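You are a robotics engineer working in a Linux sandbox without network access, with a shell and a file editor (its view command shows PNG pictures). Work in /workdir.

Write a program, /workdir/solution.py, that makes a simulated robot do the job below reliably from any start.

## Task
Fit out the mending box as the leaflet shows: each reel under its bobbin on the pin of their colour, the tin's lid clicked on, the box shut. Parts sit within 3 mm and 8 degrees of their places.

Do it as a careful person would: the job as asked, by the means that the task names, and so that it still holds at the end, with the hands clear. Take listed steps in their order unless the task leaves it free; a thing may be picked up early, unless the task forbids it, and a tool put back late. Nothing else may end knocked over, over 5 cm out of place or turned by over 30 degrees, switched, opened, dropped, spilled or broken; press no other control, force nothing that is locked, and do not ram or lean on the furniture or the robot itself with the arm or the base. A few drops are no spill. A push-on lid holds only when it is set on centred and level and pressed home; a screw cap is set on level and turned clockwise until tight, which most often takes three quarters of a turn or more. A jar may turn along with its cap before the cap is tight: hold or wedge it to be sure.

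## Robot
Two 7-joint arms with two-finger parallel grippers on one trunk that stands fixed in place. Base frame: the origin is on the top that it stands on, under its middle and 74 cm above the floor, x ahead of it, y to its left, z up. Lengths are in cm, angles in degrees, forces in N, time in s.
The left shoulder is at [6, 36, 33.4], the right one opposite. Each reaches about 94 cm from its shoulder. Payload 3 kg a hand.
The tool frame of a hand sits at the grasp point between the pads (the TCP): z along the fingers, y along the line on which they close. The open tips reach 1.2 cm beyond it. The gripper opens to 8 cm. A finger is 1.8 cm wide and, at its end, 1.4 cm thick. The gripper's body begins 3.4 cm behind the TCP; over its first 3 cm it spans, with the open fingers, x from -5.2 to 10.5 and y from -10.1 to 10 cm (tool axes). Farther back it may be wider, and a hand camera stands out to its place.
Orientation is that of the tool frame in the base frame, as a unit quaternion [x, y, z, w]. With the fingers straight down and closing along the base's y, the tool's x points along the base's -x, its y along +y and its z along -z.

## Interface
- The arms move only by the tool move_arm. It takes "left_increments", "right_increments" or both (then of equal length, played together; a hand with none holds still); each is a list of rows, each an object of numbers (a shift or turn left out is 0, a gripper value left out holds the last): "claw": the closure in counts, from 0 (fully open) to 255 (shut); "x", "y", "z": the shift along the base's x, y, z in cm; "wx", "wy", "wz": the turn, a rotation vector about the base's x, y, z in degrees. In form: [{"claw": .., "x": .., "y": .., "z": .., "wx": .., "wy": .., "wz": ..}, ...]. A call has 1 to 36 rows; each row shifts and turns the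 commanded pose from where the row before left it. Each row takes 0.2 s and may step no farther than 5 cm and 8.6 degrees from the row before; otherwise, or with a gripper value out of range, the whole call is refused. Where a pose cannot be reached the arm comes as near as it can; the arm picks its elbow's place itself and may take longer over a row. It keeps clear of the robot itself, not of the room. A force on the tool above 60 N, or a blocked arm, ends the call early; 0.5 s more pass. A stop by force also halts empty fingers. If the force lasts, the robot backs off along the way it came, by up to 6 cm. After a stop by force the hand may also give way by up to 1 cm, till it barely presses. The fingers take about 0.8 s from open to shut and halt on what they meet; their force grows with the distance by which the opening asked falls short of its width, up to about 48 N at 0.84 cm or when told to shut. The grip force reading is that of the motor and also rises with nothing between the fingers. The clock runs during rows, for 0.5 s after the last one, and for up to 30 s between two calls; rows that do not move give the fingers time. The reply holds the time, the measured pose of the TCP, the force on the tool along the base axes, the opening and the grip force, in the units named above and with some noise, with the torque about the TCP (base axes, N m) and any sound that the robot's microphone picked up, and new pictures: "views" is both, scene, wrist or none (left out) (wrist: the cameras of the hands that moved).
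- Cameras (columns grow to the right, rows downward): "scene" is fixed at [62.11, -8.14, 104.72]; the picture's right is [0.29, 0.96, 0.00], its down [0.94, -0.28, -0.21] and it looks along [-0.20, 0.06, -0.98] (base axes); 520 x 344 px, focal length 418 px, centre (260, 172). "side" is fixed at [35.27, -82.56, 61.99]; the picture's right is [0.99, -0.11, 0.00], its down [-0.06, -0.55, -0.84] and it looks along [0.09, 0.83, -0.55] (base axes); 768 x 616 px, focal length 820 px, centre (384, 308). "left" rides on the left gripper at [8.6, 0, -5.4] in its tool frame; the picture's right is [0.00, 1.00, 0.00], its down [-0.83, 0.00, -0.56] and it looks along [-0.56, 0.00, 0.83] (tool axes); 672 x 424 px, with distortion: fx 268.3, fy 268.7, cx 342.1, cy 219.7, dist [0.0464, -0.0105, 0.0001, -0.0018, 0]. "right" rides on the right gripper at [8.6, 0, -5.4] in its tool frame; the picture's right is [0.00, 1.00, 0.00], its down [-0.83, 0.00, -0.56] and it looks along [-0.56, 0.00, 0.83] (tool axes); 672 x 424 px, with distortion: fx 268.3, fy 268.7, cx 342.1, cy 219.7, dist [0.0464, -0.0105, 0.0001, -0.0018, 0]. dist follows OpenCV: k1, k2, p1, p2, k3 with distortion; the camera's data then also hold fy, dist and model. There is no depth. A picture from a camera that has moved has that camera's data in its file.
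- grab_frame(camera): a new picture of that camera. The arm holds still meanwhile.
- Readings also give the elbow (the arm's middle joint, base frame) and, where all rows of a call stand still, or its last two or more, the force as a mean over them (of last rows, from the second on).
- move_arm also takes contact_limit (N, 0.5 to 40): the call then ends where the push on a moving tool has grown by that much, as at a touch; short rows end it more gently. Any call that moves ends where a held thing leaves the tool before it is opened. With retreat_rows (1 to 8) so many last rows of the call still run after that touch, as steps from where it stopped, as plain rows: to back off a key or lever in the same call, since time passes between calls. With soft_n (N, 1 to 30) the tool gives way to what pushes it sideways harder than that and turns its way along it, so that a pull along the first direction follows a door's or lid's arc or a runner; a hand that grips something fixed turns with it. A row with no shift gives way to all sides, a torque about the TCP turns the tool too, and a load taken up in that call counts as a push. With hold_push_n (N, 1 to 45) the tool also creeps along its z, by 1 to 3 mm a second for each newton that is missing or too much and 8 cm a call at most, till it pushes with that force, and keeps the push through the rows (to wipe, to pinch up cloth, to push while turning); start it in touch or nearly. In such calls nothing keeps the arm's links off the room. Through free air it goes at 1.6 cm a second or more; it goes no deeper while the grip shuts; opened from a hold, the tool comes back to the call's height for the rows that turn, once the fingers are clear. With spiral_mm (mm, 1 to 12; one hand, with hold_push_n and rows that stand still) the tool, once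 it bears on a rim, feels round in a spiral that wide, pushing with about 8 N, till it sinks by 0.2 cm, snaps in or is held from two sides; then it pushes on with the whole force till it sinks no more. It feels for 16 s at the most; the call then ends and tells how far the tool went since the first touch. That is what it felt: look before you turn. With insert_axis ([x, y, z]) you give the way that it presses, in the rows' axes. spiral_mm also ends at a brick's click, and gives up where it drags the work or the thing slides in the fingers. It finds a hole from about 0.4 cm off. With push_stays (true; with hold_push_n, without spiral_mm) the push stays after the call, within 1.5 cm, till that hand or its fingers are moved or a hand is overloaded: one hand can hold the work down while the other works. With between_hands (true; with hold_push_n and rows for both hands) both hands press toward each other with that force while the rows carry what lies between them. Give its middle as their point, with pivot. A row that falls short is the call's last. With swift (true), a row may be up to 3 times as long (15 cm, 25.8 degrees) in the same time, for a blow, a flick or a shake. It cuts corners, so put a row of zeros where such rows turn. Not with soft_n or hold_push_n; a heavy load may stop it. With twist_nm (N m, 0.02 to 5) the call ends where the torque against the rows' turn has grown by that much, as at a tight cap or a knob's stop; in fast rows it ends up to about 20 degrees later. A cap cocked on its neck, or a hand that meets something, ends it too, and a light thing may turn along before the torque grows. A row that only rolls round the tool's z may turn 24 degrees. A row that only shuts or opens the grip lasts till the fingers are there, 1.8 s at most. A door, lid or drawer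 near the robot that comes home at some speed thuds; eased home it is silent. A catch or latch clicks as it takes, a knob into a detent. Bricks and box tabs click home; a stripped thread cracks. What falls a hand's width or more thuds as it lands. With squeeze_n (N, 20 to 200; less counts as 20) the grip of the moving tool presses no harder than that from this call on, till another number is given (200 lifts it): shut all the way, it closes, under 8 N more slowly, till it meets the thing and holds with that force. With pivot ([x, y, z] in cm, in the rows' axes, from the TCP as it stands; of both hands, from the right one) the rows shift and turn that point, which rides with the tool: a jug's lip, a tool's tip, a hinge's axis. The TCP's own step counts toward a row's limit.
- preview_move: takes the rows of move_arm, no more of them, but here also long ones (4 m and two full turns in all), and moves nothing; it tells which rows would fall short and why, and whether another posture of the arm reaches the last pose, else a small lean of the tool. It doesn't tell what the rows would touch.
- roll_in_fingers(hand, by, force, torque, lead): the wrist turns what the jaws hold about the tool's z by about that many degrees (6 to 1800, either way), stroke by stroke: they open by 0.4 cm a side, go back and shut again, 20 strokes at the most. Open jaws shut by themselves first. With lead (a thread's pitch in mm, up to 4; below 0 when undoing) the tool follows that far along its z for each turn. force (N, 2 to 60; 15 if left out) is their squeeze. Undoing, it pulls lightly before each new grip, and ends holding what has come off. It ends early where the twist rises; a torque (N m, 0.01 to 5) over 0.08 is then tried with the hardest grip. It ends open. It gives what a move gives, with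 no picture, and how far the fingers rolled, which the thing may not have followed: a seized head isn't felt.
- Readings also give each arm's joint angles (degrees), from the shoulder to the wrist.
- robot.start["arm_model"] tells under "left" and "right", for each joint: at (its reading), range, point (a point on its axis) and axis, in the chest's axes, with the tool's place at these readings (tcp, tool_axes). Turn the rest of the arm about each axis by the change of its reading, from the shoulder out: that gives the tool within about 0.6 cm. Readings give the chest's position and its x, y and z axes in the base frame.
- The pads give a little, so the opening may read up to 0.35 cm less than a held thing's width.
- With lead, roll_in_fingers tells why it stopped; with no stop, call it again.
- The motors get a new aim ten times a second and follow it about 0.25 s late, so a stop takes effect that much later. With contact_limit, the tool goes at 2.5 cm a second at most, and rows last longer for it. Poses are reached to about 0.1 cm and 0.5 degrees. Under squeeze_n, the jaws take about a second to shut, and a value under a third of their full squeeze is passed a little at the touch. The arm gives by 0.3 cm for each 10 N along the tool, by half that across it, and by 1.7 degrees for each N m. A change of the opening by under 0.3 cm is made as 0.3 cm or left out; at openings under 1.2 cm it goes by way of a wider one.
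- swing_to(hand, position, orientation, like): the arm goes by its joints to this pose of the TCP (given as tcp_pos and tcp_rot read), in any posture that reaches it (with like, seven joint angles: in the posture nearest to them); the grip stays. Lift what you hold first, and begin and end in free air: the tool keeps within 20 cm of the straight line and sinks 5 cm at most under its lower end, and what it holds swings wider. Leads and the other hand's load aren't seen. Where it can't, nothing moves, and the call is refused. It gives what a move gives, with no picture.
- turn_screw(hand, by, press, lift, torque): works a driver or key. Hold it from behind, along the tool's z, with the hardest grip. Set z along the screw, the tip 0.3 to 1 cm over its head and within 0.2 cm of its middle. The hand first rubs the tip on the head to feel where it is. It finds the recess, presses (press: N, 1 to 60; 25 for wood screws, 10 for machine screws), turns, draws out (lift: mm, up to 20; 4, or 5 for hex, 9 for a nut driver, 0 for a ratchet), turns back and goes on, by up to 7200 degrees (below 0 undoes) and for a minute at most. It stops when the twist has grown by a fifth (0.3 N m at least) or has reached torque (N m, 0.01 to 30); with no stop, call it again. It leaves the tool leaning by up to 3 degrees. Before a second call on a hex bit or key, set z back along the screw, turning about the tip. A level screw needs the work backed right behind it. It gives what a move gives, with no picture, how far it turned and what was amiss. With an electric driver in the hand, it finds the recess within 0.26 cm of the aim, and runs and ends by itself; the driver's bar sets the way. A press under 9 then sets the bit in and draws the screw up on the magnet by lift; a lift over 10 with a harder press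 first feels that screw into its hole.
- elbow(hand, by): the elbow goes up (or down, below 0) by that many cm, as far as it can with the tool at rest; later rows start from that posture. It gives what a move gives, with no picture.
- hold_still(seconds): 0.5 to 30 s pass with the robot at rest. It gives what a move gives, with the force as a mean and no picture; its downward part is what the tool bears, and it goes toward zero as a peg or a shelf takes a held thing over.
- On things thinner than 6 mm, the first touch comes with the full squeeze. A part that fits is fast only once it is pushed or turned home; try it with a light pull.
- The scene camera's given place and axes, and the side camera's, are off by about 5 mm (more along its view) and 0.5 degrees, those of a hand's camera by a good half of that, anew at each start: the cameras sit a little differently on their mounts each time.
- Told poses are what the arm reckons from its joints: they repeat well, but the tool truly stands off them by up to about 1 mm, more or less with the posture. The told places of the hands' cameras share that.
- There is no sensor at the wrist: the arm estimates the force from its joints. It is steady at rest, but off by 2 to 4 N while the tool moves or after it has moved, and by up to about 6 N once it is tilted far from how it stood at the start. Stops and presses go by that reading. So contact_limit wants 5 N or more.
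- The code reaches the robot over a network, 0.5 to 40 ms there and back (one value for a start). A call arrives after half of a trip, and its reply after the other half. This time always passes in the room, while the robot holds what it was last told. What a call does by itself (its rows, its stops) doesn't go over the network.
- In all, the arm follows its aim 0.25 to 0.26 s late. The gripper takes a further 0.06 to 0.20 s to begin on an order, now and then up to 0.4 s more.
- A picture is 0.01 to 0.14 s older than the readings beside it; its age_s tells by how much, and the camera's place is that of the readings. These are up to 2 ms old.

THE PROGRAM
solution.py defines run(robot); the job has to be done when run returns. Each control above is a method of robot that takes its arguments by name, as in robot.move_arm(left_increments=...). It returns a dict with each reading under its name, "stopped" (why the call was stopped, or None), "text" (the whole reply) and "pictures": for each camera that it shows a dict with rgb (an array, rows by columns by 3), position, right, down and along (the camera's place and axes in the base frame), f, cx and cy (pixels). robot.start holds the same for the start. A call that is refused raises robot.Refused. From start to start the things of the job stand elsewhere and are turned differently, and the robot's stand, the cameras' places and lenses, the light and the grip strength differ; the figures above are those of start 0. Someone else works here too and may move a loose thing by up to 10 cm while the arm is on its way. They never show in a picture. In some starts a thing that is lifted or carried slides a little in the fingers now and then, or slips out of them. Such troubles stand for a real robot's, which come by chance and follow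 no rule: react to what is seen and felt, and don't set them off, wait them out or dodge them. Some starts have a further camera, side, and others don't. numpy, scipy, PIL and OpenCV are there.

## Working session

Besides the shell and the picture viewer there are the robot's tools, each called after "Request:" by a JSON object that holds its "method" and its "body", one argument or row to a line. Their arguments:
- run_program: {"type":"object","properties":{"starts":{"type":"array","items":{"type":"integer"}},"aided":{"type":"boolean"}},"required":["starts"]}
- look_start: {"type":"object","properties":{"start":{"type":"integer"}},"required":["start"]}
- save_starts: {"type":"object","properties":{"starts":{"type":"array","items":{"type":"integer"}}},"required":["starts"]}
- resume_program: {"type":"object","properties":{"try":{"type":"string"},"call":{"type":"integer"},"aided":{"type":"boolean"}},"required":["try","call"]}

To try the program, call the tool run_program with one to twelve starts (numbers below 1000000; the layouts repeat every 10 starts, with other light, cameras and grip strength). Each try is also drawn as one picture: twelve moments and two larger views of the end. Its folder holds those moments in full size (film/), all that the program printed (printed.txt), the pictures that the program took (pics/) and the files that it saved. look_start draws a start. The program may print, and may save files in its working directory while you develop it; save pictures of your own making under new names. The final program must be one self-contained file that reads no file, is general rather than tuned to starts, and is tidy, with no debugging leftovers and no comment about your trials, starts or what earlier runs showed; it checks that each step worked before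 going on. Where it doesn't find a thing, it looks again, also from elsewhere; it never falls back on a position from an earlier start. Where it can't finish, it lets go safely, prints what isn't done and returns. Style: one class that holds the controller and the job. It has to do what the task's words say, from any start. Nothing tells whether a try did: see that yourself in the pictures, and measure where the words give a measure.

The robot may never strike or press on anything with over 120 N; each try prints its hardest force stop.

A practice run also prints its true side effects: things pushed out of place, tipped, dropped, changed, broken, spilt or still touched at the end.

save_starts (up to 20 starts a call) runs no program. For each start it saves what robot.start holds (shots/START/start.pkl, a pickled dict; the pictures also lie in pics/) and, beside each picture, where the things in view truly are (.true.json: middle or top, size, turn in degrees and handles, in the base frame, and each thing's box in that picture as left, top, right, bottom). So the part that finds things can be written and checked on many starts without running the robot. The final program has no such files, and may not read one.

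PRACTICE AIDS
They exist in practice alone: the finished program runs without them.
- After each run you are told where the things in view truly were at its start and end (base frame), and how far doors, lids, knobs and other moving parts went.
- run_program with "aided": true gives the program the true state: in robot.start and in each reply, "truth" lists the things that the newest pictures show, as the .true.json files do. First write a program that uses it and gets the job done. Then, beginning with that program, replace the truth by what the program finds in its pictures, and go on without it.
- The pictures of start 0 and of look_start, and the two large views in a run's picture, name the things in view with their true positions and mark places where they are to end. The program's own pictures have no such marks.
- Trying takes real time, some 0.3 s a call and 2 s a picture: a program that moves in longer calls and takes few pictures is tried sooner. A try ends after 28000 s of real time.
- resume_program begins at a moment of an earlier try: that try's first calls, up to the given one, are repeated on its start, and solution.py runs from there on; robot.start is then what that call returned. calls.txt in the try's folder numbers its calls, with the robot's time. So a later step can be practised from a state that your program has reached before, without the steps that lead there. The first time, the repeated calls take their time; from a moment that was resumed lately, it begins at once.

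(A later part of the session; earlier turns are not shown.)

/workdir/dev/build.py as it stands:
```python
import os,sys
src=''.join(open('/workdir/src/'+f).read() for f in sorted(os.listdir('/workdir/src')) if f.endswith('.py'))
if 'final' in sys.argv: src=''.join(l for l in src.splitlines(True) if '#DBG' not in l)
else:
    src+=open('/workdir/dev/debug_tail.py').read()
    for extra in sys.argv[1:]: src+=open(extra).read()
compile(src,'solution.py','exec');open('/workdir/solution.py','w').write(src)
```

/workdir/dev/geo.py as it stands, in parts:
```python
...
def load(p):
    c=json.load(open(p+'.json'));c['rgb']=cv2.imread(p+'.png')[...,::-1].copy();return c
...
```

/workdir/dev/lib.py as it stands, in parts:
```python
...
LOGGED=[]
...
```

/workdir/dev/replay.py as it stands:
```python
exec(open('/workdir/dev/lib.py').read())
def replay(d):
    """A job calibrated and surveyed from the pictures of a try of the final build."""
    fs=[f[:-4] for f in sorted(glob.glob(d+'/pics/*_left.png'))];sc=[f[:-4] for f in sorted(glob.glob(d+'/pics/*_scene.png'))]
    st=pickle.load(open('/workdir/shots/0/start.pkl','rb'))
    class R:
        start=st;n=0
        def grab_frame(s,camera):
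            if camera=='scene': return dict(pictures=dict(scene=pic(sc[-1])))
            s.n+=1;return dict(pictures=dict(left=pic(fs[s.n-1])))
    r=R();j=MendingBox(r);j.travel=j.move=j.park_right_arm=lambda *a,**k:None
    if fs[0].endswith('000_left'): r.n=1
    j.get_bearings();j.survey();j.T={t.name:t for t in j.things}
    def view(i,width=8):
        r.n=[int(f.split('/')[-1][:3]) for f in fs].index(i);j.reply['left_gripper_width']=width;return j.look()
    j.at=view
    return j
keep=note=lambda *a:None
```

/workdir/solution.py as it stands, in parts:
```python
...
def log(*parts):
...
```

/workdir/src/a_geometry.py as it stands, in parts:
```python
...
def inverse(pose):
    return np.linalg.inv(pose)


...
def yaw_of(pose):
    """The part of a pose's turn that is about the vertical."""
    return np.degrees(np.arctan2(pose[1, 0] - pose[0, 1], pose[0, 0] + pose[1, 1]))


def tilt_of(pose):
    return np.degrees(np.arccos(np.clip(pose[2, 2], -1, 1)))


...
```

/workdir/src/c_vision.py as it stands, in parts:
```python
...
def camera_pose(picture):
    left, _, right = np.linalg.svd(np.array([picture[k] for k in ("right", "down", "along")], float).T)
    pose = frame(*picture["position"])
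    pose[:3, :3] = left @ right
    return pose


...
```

```bash
cd /workdir && python3 dev/build.py final && awk 'length>120' solution.py; grep -c "DBG\|log(" solution.py; cp solution.py old/final_candidate5.py; cat dev/verify.py
```

```text
0
exec(open('/workdir/dev/replay.py').read())
import multiprocessing as mp
cv2.setNumThreads(1)
def one(d):
    MendingBox.survey=lambda s:None
    j=replay(d);ids=[int(f.split('/')[-1][:3]) for f in sorted(glob.glob(d+'/pics/*_left.png'))]
    for t in j.things[:-1]: t.done,t.lost=True,False
    H=[inverse(j.mat)@camera_pose(json.load(open(f'{d}/pics/{i:03d}_left.json')))@inverse(j.told_mount) for i in ids]
    rnd=[n for n in range(len(ids)-3) if all(np.abs(h[:3,3]-[0,0,13]).max()<1.2 for h in H[n:n+4])]
    for n in rnd[::-1]:
        V=[j.at(i) for i in ids[n:n+4]]
        if j.track_box(V): break
    out=d[-8:]
    for t,W in ((j.things[-2],V),(j.things[-1],[j.at(ids[-1],3.5)])):
        home=j.box@t.home;b=j.blocks(but=t);s=judge(W,t.shape,fit(W,t.shape,home,(.5,.5,.5,3,3,3*bool(t.shape.symmetry)),b),b);off=inverse(home)@s.pose
        out+=f' | {t.name} e{s.edges:.2f} off {off[:3,3]} tilt {tilt_of(off):.1f} yaw {yaw_of(off):.1f}'
    v=V[1];u,w=project(v,j.box[:3,3]+2*UP).astype(int);a=cv2.resize(cv2.getRectSubPix(v.image[...,::-1].astype(np.uint8),(480,340),(int(u),max(170,int(w)))),(282,200))
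    f=cv2.imread(sorted(glob.glob(d+'/film/*'))[-1]);f=cv2.resize(f,(282,200),interpolation=cv2.INTER_AREA)
    return out,cv2.putText(np.hstack([a,f]),d.split('start')[-1],(3,18),0,.6,(0,255,255),2)
R=mp.Pool(2).map(one,sorted(glob.glob(sys.argv[1])),1)
for o,_ in R: print(o)
sheet([i for _,i in R],3,'dev/a.png')
```

Request:
{"method": "run_program", "body": {
  "starts": [80,81,82,83,84,85,86,87,88,89,90,91]
}}

```text
start 80: the program ran to its end; ended at 566 s after 361 calls; force stops 0; side effects: none; picture: runs/036_start80/film.png
truly, at the start (base frame, cm): long divider middle [43.1, -8.1, 2.4], turned 39.0 degrees; short divider middle [41.0, -16.9, 2.4], turned 39.0 degrees; short divider middle [55.3, -5.3, 2.4], turned 39.0 degrees; red cotton reel middle [53.7, 25.6, 2.7], turned 39.0 degrees; red wound bobbin middle [53.0, 17.4, 1.5], turned 39.0 degrees; yellow cotton reel middle [44.8, 18.4, 2.7], turned 39.0 degrees; yellow wound bobbin middle [61.9, 24.5, 1.5], turned 39.0 degrees; green cotton reel middle [58.1, 29.2, 2.7], turned 39.0 degrees; green wound bobbin middle [48.6, 13.8, 1.5], turned 39.0 degrees; blue cotton reel middle [49.3, 22.0, 2.7], turned 39.0 degrees; blue wound bobbin middle [57.5, 20.9, 1.5], turned 39.0 degrees; pincushion middle [65.4, 18.4, 2.6], turned 39.0 degrees; round tape measure middle [53.8, 9.0, 1.8], turned 39.0 degrees; thread wax cake middle [70.2, 12.6, 1.8], turned 39.0 degrees; button tin middle [59.6, 13.7, 2.0], turned 39.0 degrees; thimble middle [60.5, 4.7, 2.0], turned 39.0 degrees
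truly, at the end (base frame, cm): long divider middle [35.5, 1.7, 2.9], turned 40.0 degrees; short divider middle [38.6, 4.4, 2.9], turned 130.0 degrees; short divider middle [32.5, -0.8, 2.9], turned -50.0 degrees; red cotton reel middle [25.5, -1.7, 3.2], turned -32.0 degrees; red wound bobbin middle [25.5, -1.7, 5.6], turned -29.0 degrees; yellow cotton reel middle [28.3, 0.6, 3.2], turned 95.0 degrees; yellow wound bobbin middle [28.2, 0.6, 5.6], turned -20.0 degrees; green cotton reel middle [37.9, 8.8, 3.2], turned -50.0 degrees; green wound bobbin middle [37.9, 8.7, 5.6], turned 31.0 degrees; blue cotton reel middle [40.7, 11.0, 3.2], turned 64.0 degrees; blue wound bobbin middle [40.7, 11.0, 5.6], turned -25.0 degrees; pincushion middle [31.9, -6.4, 3.1], turned 89.0 degrees; round tape measure middle [44.1, 4.0, 2.3], turned 28.0 degrees; thread wax cake middle [34.3, 5.8, 2.3], turned -40.0 degrees; button tin middle [38.0, -1.2, 2.5], turned 13.0 degrees; thimble middle [31.7, 3.5, 2.5], turned -13.0 degrees

start 81: the program ran to its end; ended at 555 s after 361 calls; force stops 0; side effects: none; picture: runs/036_start81/film.png
truly, at the start (base frame, cm): long divider middle [44.9, -5.7, 2.1], turned 40.0 degrees; short divider middle [42.9, -14.6, 2.1], turned 40.0 degrees; short divider middle [57.1, -2.8, 2.1], turned 40.0 degrees; red cotton reel middle [55.0, 28.1, 2.4], turned 40.0 degrees; red wound bobbin middle [54.5, 19.8, 1.2], turned 40.0 degrees; yellow cotton reel middle [46.3, 20.8, 2.4], turned 40.0 degrees; yellow wound bobbin middle [63.2, 27.1, 1.2], turned 40.0 degrees; green cotton reel middle [59.4, 31.7, 2.4], turned 40.0 degrees; green wound bobbin middle [50.1, 16.2, 1.2], turned 40.0 degrees; blue cotton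 reel middle [50.7, 24.4, 2.4], turned 40.0 degrees; blue wound bobbin middle [58.9, 23.5, 1.2], turned 40.0 degrees; pincushion middle [66.9, 21.0, 2.3], turned 40.0 degrees; round tape measure middle [55.4, 11.4, 1.5], turned 40.0 degrees; thread wax cake middle [71.7, 15.3, 1.5], turned 40.0 degrees; button tin middle [61.1, 16.2, 1.7], turned 40.0 degrees; thimble middle [62.1, 7.3, 1.7], turned 40.0 degrees
truly, at the end (base frame, cm): long divider middle [36.8, 4.3, 2.6], turned 40.0 degrees; short divider middle [39.8, 7.0, 2.6], turned 131.0 degrees; short divider middle [33.7, 1.8, 2.6], turned 131.0 degrees; red cotton reel middle [26.8, 0.8, 2.9], turned -32.0 degrees; red wound bobbin middle [26.8, 0.9, 5.3], turned -31.0 degrees; yellow cotton reel middle [29.6, 3.2, 2.9], turned 94.0 degrees; yellow wound bobbin middle [29.5, 3.2, 5.3], turned -29.0 degrees; green cotton reel middle [39.1, 11.4, 2.9], turned -50.0 degrees; green wound bobbin middle [39.1, 11.4, 5.3], turned -15.0 degrees; blue cotton reel middle [41.9, 13.8, 2.9], turned 94.0 degrees; blue wound bobbin middle [41.9, 13.7, 5.3], turned -36.0 degrees; pincushion middle [33.2, -3.8, 2.8], turned 90.0 degrees; round tape measure middle [45.5, 6.6, 2.0], turned 19.0 degrees; thread wax cake middle [35.6, 8.4, 2.0], turned -40.0 degrees; button tin middle [39.3, 1.5, 2.2], turned 19.0 degrees; thimble middle [32.9, 6.2, 2.2], turned -14.0 degrees

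start 82: the program ran to its end; ended at 563 s after 356 calls; force stops 0; side effects: none; picture: runs/036_start82/film.png
truly, at the start (base frame, cm): long divider middle [47.0, -6.0, 2.3], turned 38.0 degrees; short divider middle [44.7, -14.8, 2.3], turned 38.0 degrees; short divider middle [59.2, -3.4, 2.3], turned 38.0 degrees; red cotton reel middle [57.9, 27.5, 2.6], turned 38.0 degrees; red wound bobbin middle [57.1, 19.3, 1.4], turned 38.0 degrees; yellow cotton reel middle [48.9, 20.5, 2.6], turned 38.0 degrees; yellow wound bobbin middle [66.1, 26.4, 1.4], turned 38.0 degrees; green cotton reel middle [62.3, 31.1, 2.6], turned 38.0 degrees; green wound bobbin middle [52.7, 15.8, 1.4], turned 38.0 degrees; blue cotton reel middle [53.4, 24.0, 2.6], turned 38.0 degrees; blue wound bobbin middle [61.6, 22.8, 1.4], turned 38.0 degrees; pincushion middle [69.5, 20.2, 2.5], turned 38.0 degrees; round tape measure middle [57.8, 10.9, 1.7], turned 38.0 degrees; thread wax cake middle [74.2, 14.3, 1.7], turned 38.0 degrees; button tin middle [63.7, 15.6, 1.9], turned 38.0 degrees; thimble middle [64.4, 6.6, 1.9], turned 38.0 degrees
truly, at the end (base frame, cm): long divider middle [38.9, 4.7, 2.8], turned 39.0 degrees; short divider middle [42.0, 7.2, 2.8], turned 129.0 degrees; short divider middle [35.8, 2.2, 2.8], turned 129.0 degrees; red cotton reel middle [28.8, 1.5, 3.1], turned -32.0 degrees; red wound bobbin middle [28.8, 1.5, 5.5], turned -27.0 degrees; yellow cotton reel middle [31.6, 3.7, 3.1], turned 94.0 degrees; yellow wound bobbin middle [31.6, 3.7, 5.5], turned -25.0 degrees; green cotton reel middle [41.4, 11.7, 3.1], turned -50.0 degrees; green wound bobbin middle [41.4, 11.7, 5.5], turned 18.0 degrees; blue cotton reel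 middle [44.2, 13.9, 3.1], turned -87.0 degrees; blue wound bobbin middle [44.1, 13.9, 5.5], turned -28.0 degrees; pincushion middle [35.0, -3.4, 3.0], turned -91.0 degrees; round tape measure middle [47.6, 6.8, 2.2], turned -83.0 degrees; thread wax cake middle [37.7, 8.7, 2.2], turned -40.0 degrees; button tin middle [41.4, 1.8, 2.4], turned 47.0 degrees; thimble middle [35.1, 6.5, 2.4], turned -14.0 degrees

start 83: the program ran to its end; ended at 760 s after 402 calls; force stops 1, the hardest at 60 N; side effects: none; picture: runs/036_start83/film.png
truly, at the start (base frame, cm): long divider middle [46.4, -4.1, 2.0], turned 42.0 degrees; short divider middle [44.7, -13.0, 2.0], turned 42.0 degrees; short divider middle [58.4, -0.8, 2.0], turned 42.0 degrees; red cotton reel middle [55.4, 30.0, 2.3], turned 42.0 degrees; red wound bobbin middle [55.1, 21.8, 1.1], turned 42.0 degrees; yellow cotton reel middle [46.9, 22.5, 2.3], turned 42.0 degrees; yellow wound bobbin middle [63.7, 29.3, 1.1], turned 42.0 degrees; green cotton reel middle [59.7, 33.8, 2.3], turned 42.0 degrees; green wound bobbin middle [50.9, 18.0, 1.1], turned 42.0 degrees; blue cotton reel middle [51.2, 26.2, 2.3], turned 42.0 degrees; blue wound bobbin middle [59.4, 25.5, 1.1], turned 42.0 degrees; pincushion middle [67.5, 23.4, 2.3], turned 42.0 degrees; round tape measure middle [56.3, 13.4, 1.4], turned 42.0 degrees; thread wax cake middle [72.5, 17.8, 1.4], turned 42.0 degrees; button tin middle [61.9, 18.4, 1.7], turned 42.0 degrees; thimble middle [63.1, 9.5, 1.6], turned 42.0 degrees
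truly, at the end (base frame, cm): long divider middle [37.9, 5.7, 2.5], turned 42.0 degrees; short divider middle [40.9, 8.4, 2.5], turned 131.0 degrees; short divider middle [35.0, 3.0, 2.5], turned 132.0 degrees; red cotton reel middle [30.6, 4.4, 2.8], turned -28.0 degrees; red wound bobbin middle [28.0, 2.0, 5.2], turned -24.0 degrees; yellow cotton reel middle [28.0, 2.1, 2.8], turned -5.0 degrees; yellow wound bobbin middle [30.7, 4.4, 5.2], turned -25.0 degrees; green cotton reel middle [40.1, 12.8, 2.8], turned -51.0 degrees; green wound bobbin middle [40.1, 12.7, 5.2], turned -35.0 degrees; blue cotton reel middle [42.8, 15.2, 2.8], turned 93.0 degrees; blue wound bobbin middle [42.9, 15.1, 5.2], turned -23.0 degrees; pincushion middle [34.4, -2.5, 2.8], turned -171.0 degrees; round tape measure middle [46.5, 8.1, 1.9], turned 18.0 degrees; thread wax cake middle [36.7, 9.6, 1.9], turned -41.0 degrees; button tin middle [40.5, 2.8, 2.2], turned 18.0 degrees; thimble middle [34.1, 7.4, 2.1], turned -11.0 degrees
red reel: the arm was stopped: stopped in row 1 (left hand): the force on the tool passed its limit at 60 N (the readings are from after the stop); the commanded pose is now the measured one

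start 84: the program ran to its end; ended at 564 s after 365 calls; force stops 0; side effects: none; picture: runs/036_start84/film.png
truly, at the start (base frame, cm): long divider middle [51.6, 0.1, 1.6], turned 42.0 degrees; short divider middle [49.9, -8.8, 1.6], turned 42.0 degrees; short divider middle [63.7, 3.5, 1.6], turned 42.0 degrees; red cotton reel middle [60.6, 34.3, 1.9], turned 42.0 degrees; red wound bobbin middle [60.3, 26.0, 0.7], turned 42.0 degrees; yellow cotton reel middle [52.1, 26.7, 1.9], turned 42.0 degrees; yellow wound bobbin middle [68.9, 33.6, 0.7], turned 42.0 degrees; green cotton reel middle [64.9, 38.1, 1.9], turned 42.0 degrees; green wound bobbin middle [56.1, 22.2, 0.7], turned 42.0 degrees; blue cotton reel middle [56.3, 30.5, 1.9], turned 42.0 degrees; blue wound bobbin middle [64.6, 29.8, 0.7], turned 42.0 degrees; pincushion middle [72.7, 27.6, 1.8], turned 42.0 degrees; round tape measure middle [61.5, 17.6, 1.0], turned 42.0 degrees; thread wax cake middle [77.7, 22.0, 1.0], turned 42.0 degrees; button tin middle [67.1, 22.6, 1.2], turned 42.0 degrees; thimble middle [68.3, 13.7, 1.2], turned 42.0 degrees
truly, at the end (base frame, cm): long divider middle [42.9, 9.9, 2.1], turned 41.0 degrees; short divider middle [45.9, 12.6, 2.1], turned 131.0 degrees; short divider middle [39.9, 7.4, 2.1], turned 131.0 degrees; red cotton reel middle [33.0, 6.3, 2.4], turned -28.0 degrees; red wound bobbin middle [33.0, 6.3, 4.8], turned -29.0 degrees; yellow cotton reel middle [35.7, 8.7, 2.4], turned 93.0 degrees; yellow wound bobbin middle [35.6, 8.7, 4.8], turned -11.0 degrees; green cotton reel middle [45.1, 17.0, 2.4], turned -60.0 degrees; green wound bobbin middle [45.1, 17.0, 4.8], turned -31.0 degrees; blue cotton reel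 middle [47.8, 19.4, 2.4], turned 92.0 degrees; blue wound bobbin middle [47.9, 19.4, 4.8], turned -40.0 degrees; pincushion middle [39.4, 1.7, 2.3], turned 0.0 degrees; round tape measure middle [51.6, 12.3, 1.5], turned 17.0 degrees; thread wax cake middle [41.7, 13.9, 1.5], turned -42.0 degrees; button tin middle [45.5, 7.1, 1.7], turned 9.0 degrees; thimble middle [39.1, 11.6, 1.7], turned -14.0 degrees

start 85: the program ran to its end; ended at 564 s after 356 calls; force stops 0; side effects: none; picture: runs/036_start85/film.png
truly, at the start (base frame, cm): long divider middle [51.1, -3.2, 1.5], turned 42.0 degrees; short divider middle [49.5, -12.1, 1.5], turned 42.0 degrees; short divider middle [63.1, 0.4, 1.5], turned 42.0 degrees; red cotton reel middle [59.6, 31.1, 1.8], turned 42.0 degrees; red wound bobbin middle [59.5, 22.8, 0.6], turned 42.0 degrees; yellow cotton reel middle [51.2, 23.4, 1.8], turned 42.0 degrees; yellow wound bobbin middle [67.9, 30.5, 0.6], turned 42.0 degrees; green cotton reel middle [63.8, 34.9, 1.8], turned 42.0 degrees; green wound bobbin middle [55.3, 19.0, 0.6], turned 42.0 degrees; blue cotton reel middle [55.4, 27.2, 1.8], turned 42.0 degrees; blue wound bobbin middle [63.7, 26.7, 0.6], turned 42.0 degrees; pincushion middle [71.8, 24.6, 1.8], turned 42.0 degrees; round tape measure middle [60.7, 14.5, 0.9], turned 42.0 degrees; thread wax cake middle [76.8, 19.1, 0.9], turned 42.0 degrees; button tin middle [66.2, 19.5, 1.2], turned 42.0 degrees; thimble middle [67.6, 10.6, 1.1], turned 42.0 degrees
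truly, at the end (base frame, cm): long divider middle [42.3, 6.6, 2.0], turned 43.0 degrees; short divider middle [45.2, 9.3, 2.0], turned 133.0 degrees; short divider middle [39.3, 3.9, 2.0], turned 133.0 degrees; red cotton reel middle [32.4, 2.7, 2.3], turned -27.0 degrees; red wound bobbin middle [32.4, 2.7, 4.7], turned -23.0 degrees; yellow cotton reel middle [35.1, 5.2, 2.3], turned 99.0 degrees; yellow wound bobbin middle [35.0, 5.2, 4.7], turned -46.0 degrees; green cotton reel middle [44.3, 13.8, 2.3], turned -50.0 degrees; green wound bobbin middle [44.3, 13.7, 4.7], turned -15.0 degrees; blue cotton reel middle [47.0, 16.2, 2.3], turned 99.0 degrees; blue wound bobbin middle [46.9, 16.2, 4.7], turned -31.0 degrees; pincushion middle [38.9, -1.6, 2.3], turned -171.0 degrees; round tape measure middle [50.8, 9.3, 1.4], turned -82.0 degrees; thread wax cake middle [40.9, 10.7, 1.4], turned -36.0 degrees; button tin middle [44.9, 3.8, 1.7], turned 94.0 degrees; thimble middle [38.3, 8.3, 1.6], turned -9.0 degrees

start 86: the program ran to its end; ended at 565 s after 361 calls; force stops 0; side effects: none; picture: runs/036_start86/film.png
truly, at the start (base frame, cm): long divider middle [51.0, -2.9, 1.8], turned 42.0 degrees; short divider middle [49.3, -11.8, 1.8], turned 42.0 degrees; short divider middle [63.0, 0.5, 1.8], turned 42.0 degrees; red cotton reel middle [59.8, 31.3, 2.1], turned 42.0 degrees; red wound bobbin middle [59.6, 23.0, 0.9], turned 42.0 degrees; yellow cotton reel middle [51.4, 23.7, 2.1], turned 42.0 degrees; yellow wound bobbin middle [68.1, 30.6, 0.9], turned 42.0 degrees; green cotton reel middle [64.1, 35.1, 2.1], turned 42.0 degrees; green wound bobbin middle [55.4, 19.2, 0.9], turned 42.0 degrees; blue cotton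 reel middle [55.6, 27.5, 2.1], turned 42.0 degrees; blue wound bobbin middle [63.9, 26.8, 0.9], turned 42.0 degrees; pincushion middle [71.9, 24.7, 2.1], turned 42.0 degrees; round tape measure middle [60.8, 14.7, 1.2], turned 42.0 degrees; thread wax cake middle [77.0, 19.1, 1.2], turned 42.0 degrees; button tin middle [66.4, 19.7, 1.5], turned 42.0 degrees; thimble middle [67.7, 10.8, 1.4], turned 42.0 degrees
truly, at the end (base frame, cm): long divider middle [42.2, 6.8, 2.3], turned 42.0 degrees; short divider middle [45.2, 9.5, 2.3], turned 132.0 degrees; short divider middle [39.3, 4.1, 2.3], turned 132.0 degrees; red cotton reel middle [32.3, 3.0, 2.6], turned -32.0 degrees; red wound bobbin middle [32.3, 3.0, 5.0], turned -31.0 degrees; yellow cotton reel middle [35.0, 5.4, 2.6], turned 94.0 degrees; yellow wound bobbin middle [35.0, 5.4, 5.0], turned -25.0 degrees; green cotton reel middle [44.3, 13.9, 2.6], turned -49.0 degrees; green wound bobbin middle [44.3, 13.9, 5.0], turned -29.0 degrees; blue cotton reel middle [47.0, 16.3, 2.6], turned 94.0 degrees; blue wound bobbin middle [47.0, 16.3, 5.0], turned -30.0 degrees; pincushion middle [38.8, -1.5, 2.6], turned -85.0 degrees; round tape measure middle [50.8, 9.4, 1.7], turned -77.0 degrees; thread wax cake middle [40.9, 10.7, 1.7], turned -40.0 degrees; button tin middle [44.8, 4.0, 2.0], turned 9.0 degrees; thimble middle [38.3, 8.4, 1.9], turned -14.0 degrees

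start 87: the program ran to its end; ended at 561 s after 361 calls; force stops 0; side effects: none; picture: runs/036_start87/film.png
truly, at the start (base frame, cm): long divider middle [45.3, -6.4, 2.0], turned 40.0 degrees; short divider middle [43.3, -15.2, 2.0], turned 40.0 degrees; short divider middle [57.5, -3.5, 2.0], turned 40.0 degrees; red cotton reel middle [55.5, 27.4, 2.3], turned 40.0 degrees; red wound bobbin middle [55.0, 19.1, 1.1], turned 40.0 degrees; yellow cotton reel middle [46.7, 20.1, 2.3], turned 40.0 degrees; yellow wound bobbin middle [63.7, 26.4, 1.1], turned 40.0 degrees; green cotton reel middle [59.9, 31.0, 2.3], turned 40.0 degrees; green wound bobbin middle [50.6, 15.5, 1.1], turned 40.0 degrees; blue cotton reel middle [51.1, 23.8, 2.3], turned 40.0 degrees; blue wound bobbin middle [59.3, 22.8, 1.1], turned 40.0 degrees; pincushion middle [67.3, 20.3, 2.3], turned 40.0 degrees; round tape measure middle [55.8, 10.8, 1.4], turned 40.0 degrees; thread wax cake middle [72.1, 14.6, 1.4], turned 40.0 degrees; button tin middle [61.6, 15.5, 1.7], turned 40.0 degrees; thimble middle [62.5, 6.6, 1.6], turned 40.0 degrees
truly, at the end (base frame, cm): long divider middle [37.0, 3.7, 2.5], turned 40.0 degrees; short divider middle [40.0, 6.3, 2.5], turned 130.0 degrees; short divider middle [33.8, 1.1, 2.5], turned 130.0 degrees; red cotton reel middle [26.9, 0.3, 2.8], turned -23.0 degrees; red wound bobbin middle [26.8, 0.3, 5.2], turned -28.0 degrees; yellow cotton reel middle [29.7, 2.6, 2.8], turned 94.0 degrees; yellow wound bobbin middle [29.7, 2.6, 5.2], turned -30.0 degrees; green cotton reel middle [39.4, 10.7, 2.8], turned -51.0 degrees; green wound bobbin middle [39.3, 10.7, 5.2], turned -30.0 degrees; blue cotton reel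 middle [42.1, 13.0, 2.8], turned 93.0 degrees; blue wound bobbin middle [42.1, 13.0, 5.2], turned -36.0 degrees; pincushion middle [33.2, -4.5, 2.8], turned 88.0 degrees; round tape measure middle [45.6, 5.9, 1.9], turned 18.0 degrees; thread wax cake middle [35.8, 7.8, 1.9], turned -41.0 degrees; button tin middle [39.4, 0.8, 2.2], turned 18.0 degrees; thimble middle [33.0, 5.5, 2.1], turned -14.0 degrees

start 88: the program ran to its end; ended at 562 s after 361 calls; force stops 0; side effects: none; picture: runs/036_start88/film.png
truly, at the start (base frame, cm): long divider middle [52.4, -1.8, 2.1], turned 43.0 degrees; short divider middle [50.9, -10.7, 2.1], turned 43.0 degrees; short divider middle [64.3, 1.9, 2.1], turned 43.0 degrees; red cotton reel middle [60.3, 32.6, 2.4], turned 43.0 degrees; red wound bobbin middle [60.3, 24.3, 1.2], turned 43.0 degrees; yellow cotton reel middle [52.0, 24.8, 2.4], turned 43.0 degrees; yellow wound bobbin middle [68.5, 32.2, 1.2], turned 43.0 degrees; green cotton reel middle [64.4, 36.5, 2.4], turned 43.0 degrees; green wound bobbin middle [56.1, 20.4, 1.2], turned 43.0 degrees; blue cotton reel middle [56.1, 28.7, 2.4], turned 43.0 degrees; blue wound bobbin middle [64.4, 28.3, 1.2], turned 43.0 degrees; pincushion middle [72.6, 26.3, 2.3], turned 43.0 degrees; round tape measure middle [61.7, 16.0, 1.5], turned 43.0 degrees; thread wax cake middle [77.7, 20.9, 1.5], turned 43.0 degrees; button tin middle [67.1, 21.2, 1.7], turned 43.0 degrees; thimble middle [68.7, 12.3, 1.7], turned 43.0 degrees
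truly, at the end (base frame, cm): long divider middle [43.5, 7.9, 2.6], turned 43.0 degrees; short divider middle [46.4, 10.7, 2.6], turned 133.0 degrees; short divider middle [40.6, 5.2, 2.6], turned 133.0 degrees; red cotton reel middle [33.7, 4.0, 2.9], turned -19.0 degrees; red wound bobbin middle [33.7, 4.0, 5.3], turned -31.0 degrees; yellow cotton reel middle [36.3, 6.5, 2.9], turned 99.0 degrees; yellow wound bobbin middle [36.3, 6.4, 5.3], turned -10.0 degrees; green cotton reel middle [45.5, 15.0, 2.9], turned -45.0 degrees; green wound bobbin middle [45.4, 15.1, 5.3], turned -30.0 degrees; blue cotton reel middle [48.1, 17.5, 2.9], turned 99.0 degrees; blue wound bobbin middle [48.1, 17.5, 5.3], turned -31.0 degrees; pincushion middle [40.2, -0.4, 2.8], turned -86.0 degrees; round tape measure middle [52.1, 10.7, 2.0], turned -77.0 degrees; thread wax cake middle [42.0, 11.9, 2.0], turned -34.0 degrees; button tin middle [46.1, 5.2, 2.2], turned -85.0 degrees; thimble middle [39.5, 9.6, 2.2], turned -9.0 degrees

start 89: the program ran to its end; ended at 574 s after 363 calls; force stops 0; side effects: none; picture: runs/036_start89/film.png
truly, at the start (base frame, cm): long divider middle [49.3, -5.3, 1.5], turned 41.0 degrees; short divider middle [47.4, -14.2, 1.5], turned 41.0 degrees; short divider middle [61.4, -2.2, 1.5], turned 41.0 degrees; red cotton reel middle [59.0, 28.6, 1.8], turned 41.0 degrees; red wound bobbin middle [58.6, 20.4, 0.6], turned 41.0 degrees; yellow cotton reel middle [50.3, 21.2, 1.8], turned 41.0 degrees; yellow wound bobbin middle [67.2, 27.8, 0.6], turned 41.0 degrees; green cotton reel middle [63.3, 32.3, 1.8], turned 41.0 degrees; green wound bobbin middle [54.2, 16.7, 0.6], turned 41.0 degrees; blue cotton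 reel middle [54.7, 24.9, 1.8], turned 41.0 degrees; blue wound bobbin middle [62.9, 24.1, 0.6], turned 41.0 degrees; pincushion middle [70.9, 21.7, 1.7], turned 41.0 degrees; round tape measure middle [59.5, 12.0, 0.9], turned 41.0 degrees; thread wax cake middle [75.8, 16.0, 0.9], turned 41.0 degrees; button tin middle [65.2, 16.9, 1.1], turned 41.0 degrees; thimble middle [66.3, 7.9, 1.1], turned 41.0 degrees
truly, at the end (base frame, cm): long divider middle [41.0, 4.9, 2.0], turned 40.0 degrees; short divider middle [44.1, 7.5, 2.0], turned 131.0 degrees; short divider middle [38.0, 2.3, 2.0], turned 130.0 degrees; red cotton reel middle [31.0, 1.4, 2.3], turned -32.0 degrees; red wound bobbin middle [31.0, 1.4, 4.7], turned -31.0 degrees; yellow cotton reel middle [33.7, 3.7, 2.3], turned -50.0 degrees; yellow wound bobbin middle [33.7, 3.7, 4.7], turned -25.0 degrees; green cotton reel middle [43.3, 11.9, 2.3], turned -50.0 degrees; green wound bobbin middle [43.3, 12.0, 4.7], turned -31.0 degrees; blue cotton reel middle [46.1, 14.3, 2.3], turned 94.0 degrees; blue wound bobbin middle [46.1, 14.3, 4.7], turned -31.0 degrees; pincushion middle [37.5, -3.3, 2.2], turned -171.0 degrees; round tape measure middle [49.7, 7.2, 1.4], turned 18.0 degrees; thread wax cake middle [39.9, 8.9, 1.4], turned -40.0 degrees; button tin middle [43.5, 2.0, 1.6], turned 17.0 degrees; thimble middle [37.2, 6.7, 1.6], turned -14.0 degrees

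start 90: the program ran to its end; ended at 545 s after 352 calls; force stops 0; side effects: none; picture: runs/036_start90/film.png
truly, at the start (base frame, cm): long divider middle [43.1, -8.0, 2.4], turned 39.0 degrees; short divider middle [41.0, -16.9, 2.4], turned 39.0 degrees; short divider middle [55.3, -5.3, 2.4], turned 39.0 degrees; red cotton reel middle [53.7, 25.6, 2.7], turned 39.0 degrees; red wound bobbin middle [53.0, 17.4, 1.5], turned 39.0 degrees; yellow cotton reel middle [44.8, 18.4, 2.7], turned 39.0 degrees; yellow wound bobbin middle [61.9, 24.5, 1.5], turned 39.0 degrees; green cotton reel middle [58.1, 29.2, 2.7], turned 39.0 degrees; green wound bobbin middle [48.6, 13.8, 1.5], turned 39.0 degrees; blue cotton reel middle [49.3, 22.0, 2.7], turned 39.0 degrees; blue wound bobbin middle [57.5, 21.0, 1.5], turned 39.0 degrees; pincushion middle [65.4, 18.4, 2.6], turned 39.0 degrees; round tape measure middle [53.8, 9.0, 1.8], turned 39.0 degrees; thread wax cake middle [70.2, 12.6, 1.8], turned 39.0 degrees; button tin middle [59.6, 13.7, 2.0], turned 39.0 degrees; thimble middle [60.5, 4.7, 2.0], turned 39.0 degrees
truly, at the end (base frame, cm): long divider middle [35.0, 2.0, 2.9], turned 39.0 degrees; short divider middle [38.1, 4.6, 2.9], turned 129.0 degrees; short divider middle [31.9, -0.4, 2.9], turned 128.0 degrees; red cotton reel middle [24.9, -1.1, 3.2], turned -32.0 degrees; red wound bobbin middle [24.9, -1.2, 5.6], turned -28.0 degrees; yellow cotton reel middle [27.6, 1.2, 3.2], turned 94.0 degrees; yellow wound bobbin middle [27.7, 1.1, 5.6], turned -11.0 degrees; green cotton reel middle [37.5, 9.0, 3.2], turned -55.0 degrees; green wound bobbin middle [37.5, 9.0, 5.6], turned -35.0 degrees; blue cotton reel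 middle [40.4, 11.3, 3.2], turned 94.0 degrees; blue wound bobbin middle [40.3, 11.2, 5.6], turned -36.0 degrees; pincushion middle [31.1, -6.0, 3.1], turned 89.0 degrees; round tape measure middle [43.7, 4.1, 2.3], turned 108.0 degrees; thread wax cake middle [33.9, 6.1, 2.3], turned -32.0 degrees; button tin middle [37.5, -0.9, 2.5], turned -83.0 degrees; thimble middle [31.1, 4.0, 2.5], turned -13.0 degrees

start 91: the program ran to its end; ended at 557 s after 357 calls; force stops 0; side effects: none; picture: runs/036_start91/film.png
truly, at the start (base frame, cm): long divider middle [44.9, -5.7, 2.1], turned 40.0 degrees; short divider middle [42.9, -14.6, 2.1], turned 40.0 degrees; short divider middle [57.1, -2.8, 2.1], turned 40.0 degrees; red cotton reel middle [55.0, 28.1, 2.4], turned 40.0 degrees; red wound bobbin middle [54.5, 19.8, 1.2], turned 40.0 degrees; yellow cotton reel middle [46.3, 20.8, 2.4], turned 40.0 degrees; yellow wound bobbin middle [63.2, 27.1, 1.2], turned 40.0 degrees; green cotton reel middle [59.4, 31.7, 2.4], turned 40.0 degrees; green wound bobbin middle [50.1, 16.2, 1.2], turned 40.0 degrees; blue cotton reel middle [50.7, 24.4, 2.4], turned 40.0 degrees; blue wound bobbin middle [58.9, 23.5, 1.2], turned 40.0 degrees; pincushion middle [66.9, 21.0, 2.3], turned 40.0 degrees; round tape measure middle [55.4, 11.4, 1.5], turned 40.0 degrees; thread wax cake middle [71.7, 15.3, 1.5], turned 40.0 degrees; button tin middle [61.1, 16.2, 1.7], turned 40.0 degrees; thimble middle [62.1, 7.3, 1.7], turned 40.0 degrees
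truly, at the end (base frame, cm): long divider middle [36.6, 4.6, 2.6], turned 40.0 degrees; short divider middle [39.7, 7.2, 2.6], turned 130.0 degrees; short divider middle [33.5, 2.1, 2.6], turned 130.0 degrees; red cotton reel middle [26.6, 1.2, 2.9], turned -33.0 degrees; red wound bobbin middle [26.5, 1.2, 5.3], turned -22.0 degrees; yellow cotton reel middle [29.3, 3.5, 2.9], turned 93.0 degrees; yellow wound bobbin middle [29.3, 3.5, 5.3], turned -19.0 degrees; green cotton reel middle [38.9, 11.7, 2.9], turned -50.0 degrees; green wound bobbin middle [39.0, 11.7, 5.3], turned 19.0 degrees; blue cotton reel middle [41.7, 13.9, 2.9], turned 92.0 degrees; blue wound bobbin middle [41.7, 14.0, 5.3], turned -35.0 degrees; pincushion middle [32.9, -3.5, 2.8], turned 89.0 degrees; round tape measure middle [45.3, 7.0, 2.0], turned 98.0 degrees; thread wax cake middle [35.4, 8.7, 2.0], turned -41.0 degrees; button tin middle [39.1, 1.7, 2.2], turned 17.0 degrees; thimble middle [32.7, 6.4, 2.2], turned -10.0 degrees
```

```bash
cd /workdir && sed -n 75,135p runs/036_start83/calls.txt | tr '\n' ';'; echo; python3 - <<'EOF'
exec(open('/workdir/dev/replay.py').read())
d='runs/036_start83'
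j=replay(d)
for l in LOGGED:
    if 'spot' in l: print(l[:130])
print(j.gains)
for f in sorted(glob.glob(d+'/pics/*_left.json'))[26:60]:
    h=inverse(j.mat)@camera_pose(json.load(open(f)))@inverse(j.told_mount);print(f[-13:-10],h[:3,3],round(yaw_of(h)),round(tilt_of(h)),end=' | ')
pickle.dump(dict(mount=j.mount,gains=j.gains,box=j.box,mat=j.mat,poses={t.name:t.pose for t in j.things}),open('dev/s83.pkl','wb'))
EOF
cat dev/t34.py
```

```text
75 148.9 s grab_frame;76 151.1 s preview_move;77 153.8 s move_arm;78 153.9 s grab_frame;79 156.6 s move_arm;80 156.6 s grab_frame;81 158.1 s move_arm;82 159.7 s move_arm;83 164.4 s move_arm;84 164.5 s grab_frame;85 167.7 s move_arm;86 167.8 s grab_frame;87 171.0 s move_arm;88 171.0 s grab_frame;89 174.3 s move_arm;90 174.3 s grab_frame;91 177.6 s move_arm;92 177.6 s grab_frame;93 180.9 s move_arm;94 180.9 s grab_frame;95 184.2 s move_arm;96 184.2 s grab_frame;97 187.4 s move_arm;98 187.5 s grab_frame;99 220.4 s move_arm;100 220.5 s grab_frame;101 223.7 s move_arm;102 223.8 s grab_frame;103 227.0 s move_arm;104 227.1 s grab_frame;105 230.3 s move_arm;106 230.3 s grab_frame;107 262.9 s move_arm;108 262.9 s grab_frame;109 266.2 s move_arm;110 266.2 s grab_frame;111 269.5 s move_arm;112 269.5 s grab_frame;113 272.8 s move_arm;114 272.8 s grab_frame;115 304.4 s move_arm;116 304.4 s grab_frame;117 307.6 s move_arm;118 307.7 s grab_frame;119 310.9 s move_arm;120 311.0 s grab_frame;121 314.2 s move_arm;122 314.3 s grab_frame;123 344.3 s preview_move;124 349.3 s move_arm;125 349.3 s grab_frame;126 352.1 s move_arm;127 352.1 s grab_frame;128 354.2 s move_arm;129 354.2 s grab_frame;130 355.5 s move_arm;131 359.5 s move_arm;132 359.5 s grab_frame;133 360.7 s move_arm;134 360.8 s grab_frame;135 366.4 s move_arm;
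  spot box's lid e0.77 c1.00 n611 [-26.98  -4.98   0.05] yaw 90 [0.0]
  spot long divider e0.64 c1.00 n611 [  0.   -12.98   0.03] yaw -0 [0.39, 0.39]
  spot first short divider e0.68 c1.00 n325 [ 11.2  -18.49   0.03] yaw 0 [0.66, 0.66]
  spot second short divider e0.67 c0.99 n459 [ -7.2  -18.49   0.03] yaw 0 []
  spot tin's lid e0.69 c1.00 n132 [ 27.44 -14.     0.01] yaw -0 []
  spot tape measure e0.76 c1.00 n294 [19.01 -6.47  0.05] yaw -0 [0.0, 0.0]
  spot pincushion e0.60 c0.93 n92 [33.97 -6.46  0.02] yaw -0 []
  spot button tin e0.56 c1.00 n203 [26.5  -6.46  0.02] yaw -0 []
  spot red reel e0.70 c1.00 n159 [29.34  6.57 -0.  ] yaw -0 [0.0, 0.0]
  spot yellow reel e0.65 c1.00 n318 [18.01  6.51  0.04] yaw -0 [0.39]
  spot green reel e0.66 c0.99 n158 [35.06  6.56  0.01] yaw -0 []
  spot blue reel e0.67 c1.00 n160 [23.62  6.57 -0.  ] yaw -0 []
  spot wax cake e0.72 c1.00 n96 [ 33.99 -13.98   0.02] yaw -0 [0.21, 0.14]
  spot thimble e0.54 c1.00 n173 [ 21.5  -13.97   0.03] yaw -0 []
  spot red bobbin e0.59 c0.99 n131 [23.75  0.53  0.  ] yaw -0 [0.02, 0.0]
  spot yellow bobbin e0.70 c0.98 n128 [35.09  0.55  0.  ] yaw -0 [0.0, 0.0]
  spot green bobbin e0.61 c0.99 n256 [18.01  0.54 -0.01] yaw -0 []
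  spot blue bobbin e0.68 c0.97 n128 [29.42  0.53  0.  ] yaw -0 []
[1.   1.13 1.16]
086 [4.06 1.91 5.95] -90 0 | 091 [4.   1.96 7.44] -90 0 | 095 [29.35  6.57  7.45] -108 0 | 097 [29.4   6.52  3.04] -108 0 | 102 [ 0.02  0.02 12.97] 95 0 | 104 [ 0.1   0.14 13.01] -175 0 | 106 [ 0.07  0.18 12.97] -85 0 | 109 [ 0.13  0.13 12.95] 5 0 | 111 [29.42  4.92 12.9 ] 40 0 | 113 [29.34  4.9  13.04] -50 0 | 116 [29.35  4.99 13.06] -140 0 | 118 [29.39  4.9  13.08] 130 0 | 121 [ 0.    0.03 13.02] 95 0 | 123 [-0.02  0.08 12.96] -175 0 | 125 [ 0.03 -0.07 12.97] -85 0 | 127 [-0.09 -0.07 12.96] 5 0 | 130 [22.08  1.98 12.96] 31 0 | 132 [21.99  1.93 12.94] -58 0 | 134 [22.02  1.97 13.1 ] -149 0 | 136 [21.97  2.   13.  ] 121 0 | 139 [15.68  4.92 12.94] 116 0 | 141 [15.63  4.93 13.02] -154 0 | 143 [15.62  4.97 13.05] -64 0 | 145 [15.58  4.91 12.96] 26 0 | 149 [15.7   8.36  7.34] -135 0 | 151 [15.66  8.29  3.01] -135 0 | 153 [15.64  8.33  3.02] -135 0 | 156 [-9.8   4.06  9.25] 179 0 | 158 [-9.8   4.07  8.78] 178 0 | 161 [-9.76  4.04  3.55] 178 0 | 164 [-9.79  4.01  7.42] 178 0 | 167 [29.12  6.57  7.48] -117 0 | 169 [29.03  6.55  3.02] -117 0 | 171 [29.05  6.56  3.03] -117 0 | import cv2,numpy as np,sys,glob
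d=sys.argv[1];ims=[cv2.putText(cv2.resize(cv2.imread(f'{d}/pics/{i}_left.png'),(504,318)),i,(5,20),0,.7,(0,255,255),2) for i in sys.argv[2:]]
while len(ims)%3: ims.append(ims[0]*0)
cv2.imwrite('dev/a.png',np.vstack([np.hstack(ims[i:i+3]) for i in range(0,len(ims),3)]))
```

```bash
cd /workdir && python3 dev/t34.py runs/036_start83 095 097 102 111 116 118 130 141 149 && cat > solution.py <<'EOF'
def run(robot):
    print(robot.start["text"].split("right_tcp_pos")[0], robot.start["text"].split("chest axes")[1])
    robot.grab_frame(camera="scene")
    robot.grab_frame(camera="left")
EOF
```

```text
(no output)
```

View /workdir/dev/a.png

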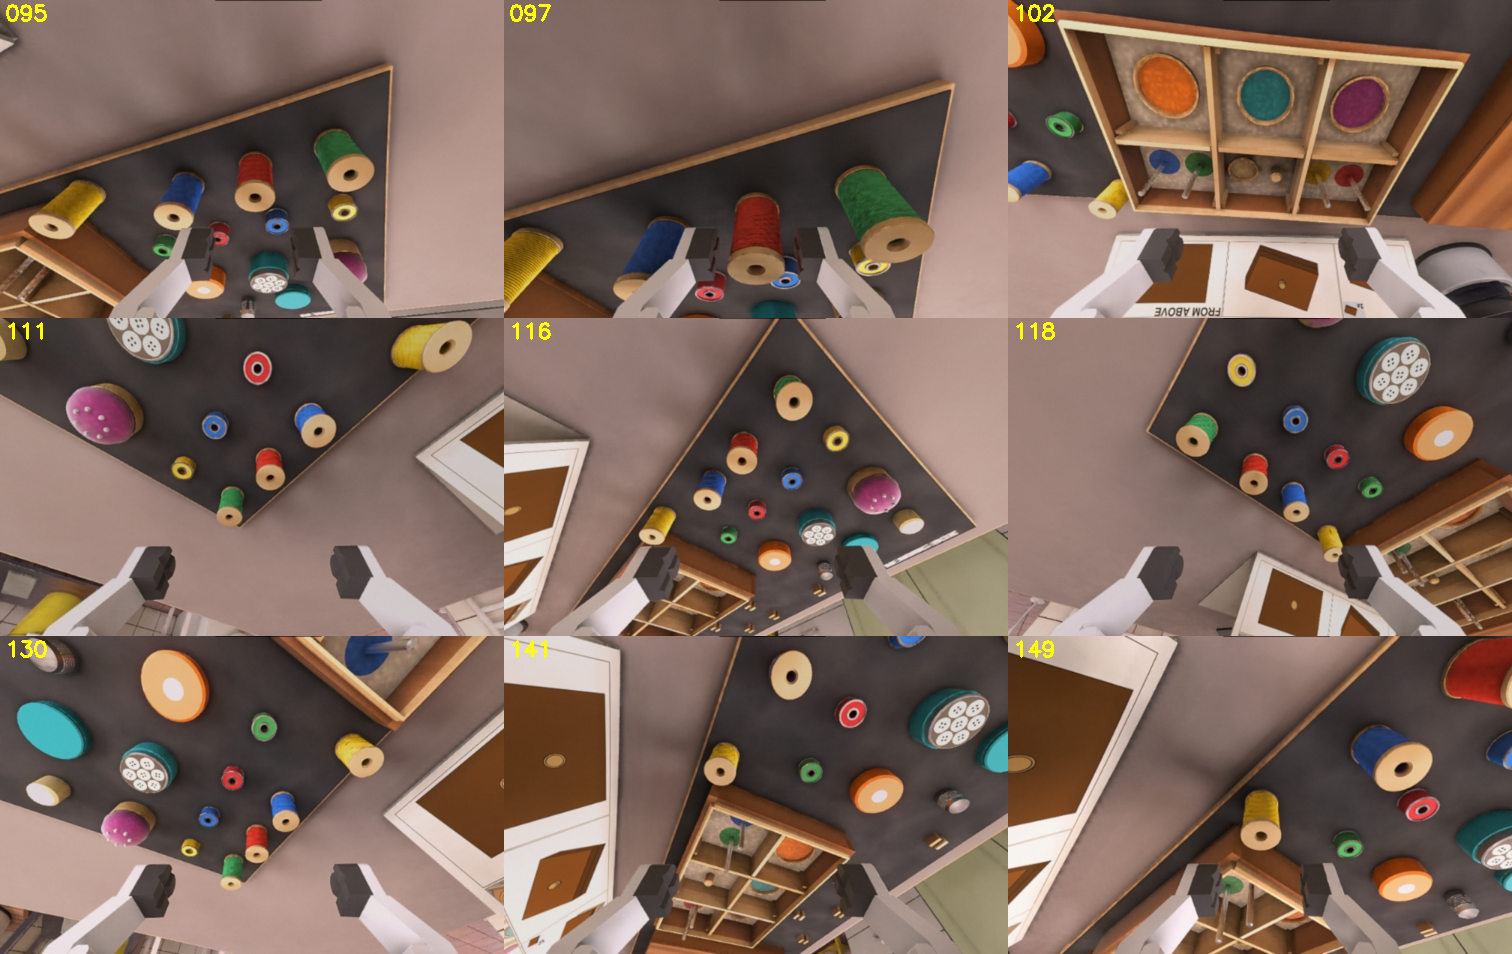

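Request:
{"method": "resume_program", "body": {
  "try": "036_start83",
  "call": 81,
  "aided": true
}}

```text
start 83: the program ran to its end; ended at 158 s after 2 calls; force stops 1, the hardest at 60 N; side effects: mb reel0 is still touched; picture: runs/037_start83/film.png
truly, at the start (base frame, cm): long divider middle [46.4, -4.1, 2.0], turned 42.0 degrees; short divider middle [44.7, -13.0, 2.0], turned 42.0 degrees; short divider middle [58.4, -0.8, 2.0], turned 42.0 degrees; red cotton reel middle [55.4, 30.0, 2.3], turned 42.0 degrees; red wound bobbin middle [55.1, 21.8, 1.1], turned 42.0 degrees; yellow cotton reel middle [46.9, 22.5, 2.3], turned 42.0 degrees; yellow wound bobbin middle [63.7, 29.3, 1.1], turned 42.0 degrees; green cotton reel middle [59.7, 33.8, 2.3], turned 42.0 degrees; green wound bobbin middle [50.9, 18.0, 1.1], turned 42.0 degrees; blue cotton reel middle [51.2, 26.2, 2.3], turned 42.0 degrees; blue wound bobbin middle [59.4, 25.5, 1.1], turned 42.0 degrees; pincushion middle [67.5, 23.4, 2.3], turned 42.0 degrees; round tape measure middle [56.3, 13.4, 1.4], turned 42.0 degrees; thread wax cake middle [72.5, 17.8, 1.4], turned 42.0 degrees; button tin middle [61.9, 18.4, 1.7], turned 42.0 degrees; thimble middle [63.1, 9.5, 1.6], turned 42.0 degrees
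truly, at the end (base frame, cm): long divider middle [37.7, 5.8, 2.5], turned 42.0 degrees; short divider middle [40.7, 8.5, 2.5], turned 132.0 degrees; short divider middle [34.7, 3.1, 2.5], turned 131.0 degrees; red cotton reel middle [55.4, 30.0, 2.3], turned 39.0 degrees; red wound bobbin middle [55.1, 21.8, 1.1], turned 42.0 degrees; yellow cotton reel middle [43.9, 22.2, 2.3], turned 39.0 degrees; yellow wound bobbin middle [63.7, 29.3, 1.1], turned 42.0 degrees; green cotton reel middle [59.7, 33.8, 2.3], turned 42.0 degrees; green wound bobbin middle [50.9, 18.0, 1.1], turned 42.0 degrees; blue cotton reel middle [51.2, 26.2, 2.3], turned 42.0 degrees; blue wound bobbin middle [59.4, 25.5, 1.1], turned 42.0 degrees; pincushion middle [67.5, 23.4, 2.3], turned 42.0 degrees; round tape measure middle [56.3, 13.4, 1.4], turned 42.0 degrees; thread wax cake middle [72.5, 17.8, 1.4], turned 42.0 degrees; button tin middle [61.9, 18.4, 1.7], turned 42.0 degrees; thimble middle [63.1, 9.5, 1.6], turned 42.0 degrees
clock: 158.1
left_tcp_pos: [55.39, 30.03, 3.55]
left_tcp_rot: [0.549, 0.836, 0.003, -0.002]
left_ft_force: [-0.5, 1.0, 0.2]
left_mean force: [-2.11, 0.94, 2.24]
left_wrist_torque: [-0.27, -0.08, -0.04]
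left_gripper_width: 2.38
left_grasp_force: 23.0
left_joint angles: [-2.6, 26.2, 7.8, 135.8, -11.9, 18.7, -50.9]
left_elbow: [27.31, 35.8, 58.1]
 : [[1.0, 0.0, 0.0], [0.0, 1.0, 0.0], [0.0, 0.0, 1.0]]
stops so far: 1, the hardest at 60 N
stopped in row 1 (left hand): the force on the tool passed its limit at 60 N (the readings are from after the stop); the commanded pose is now the measured one
```

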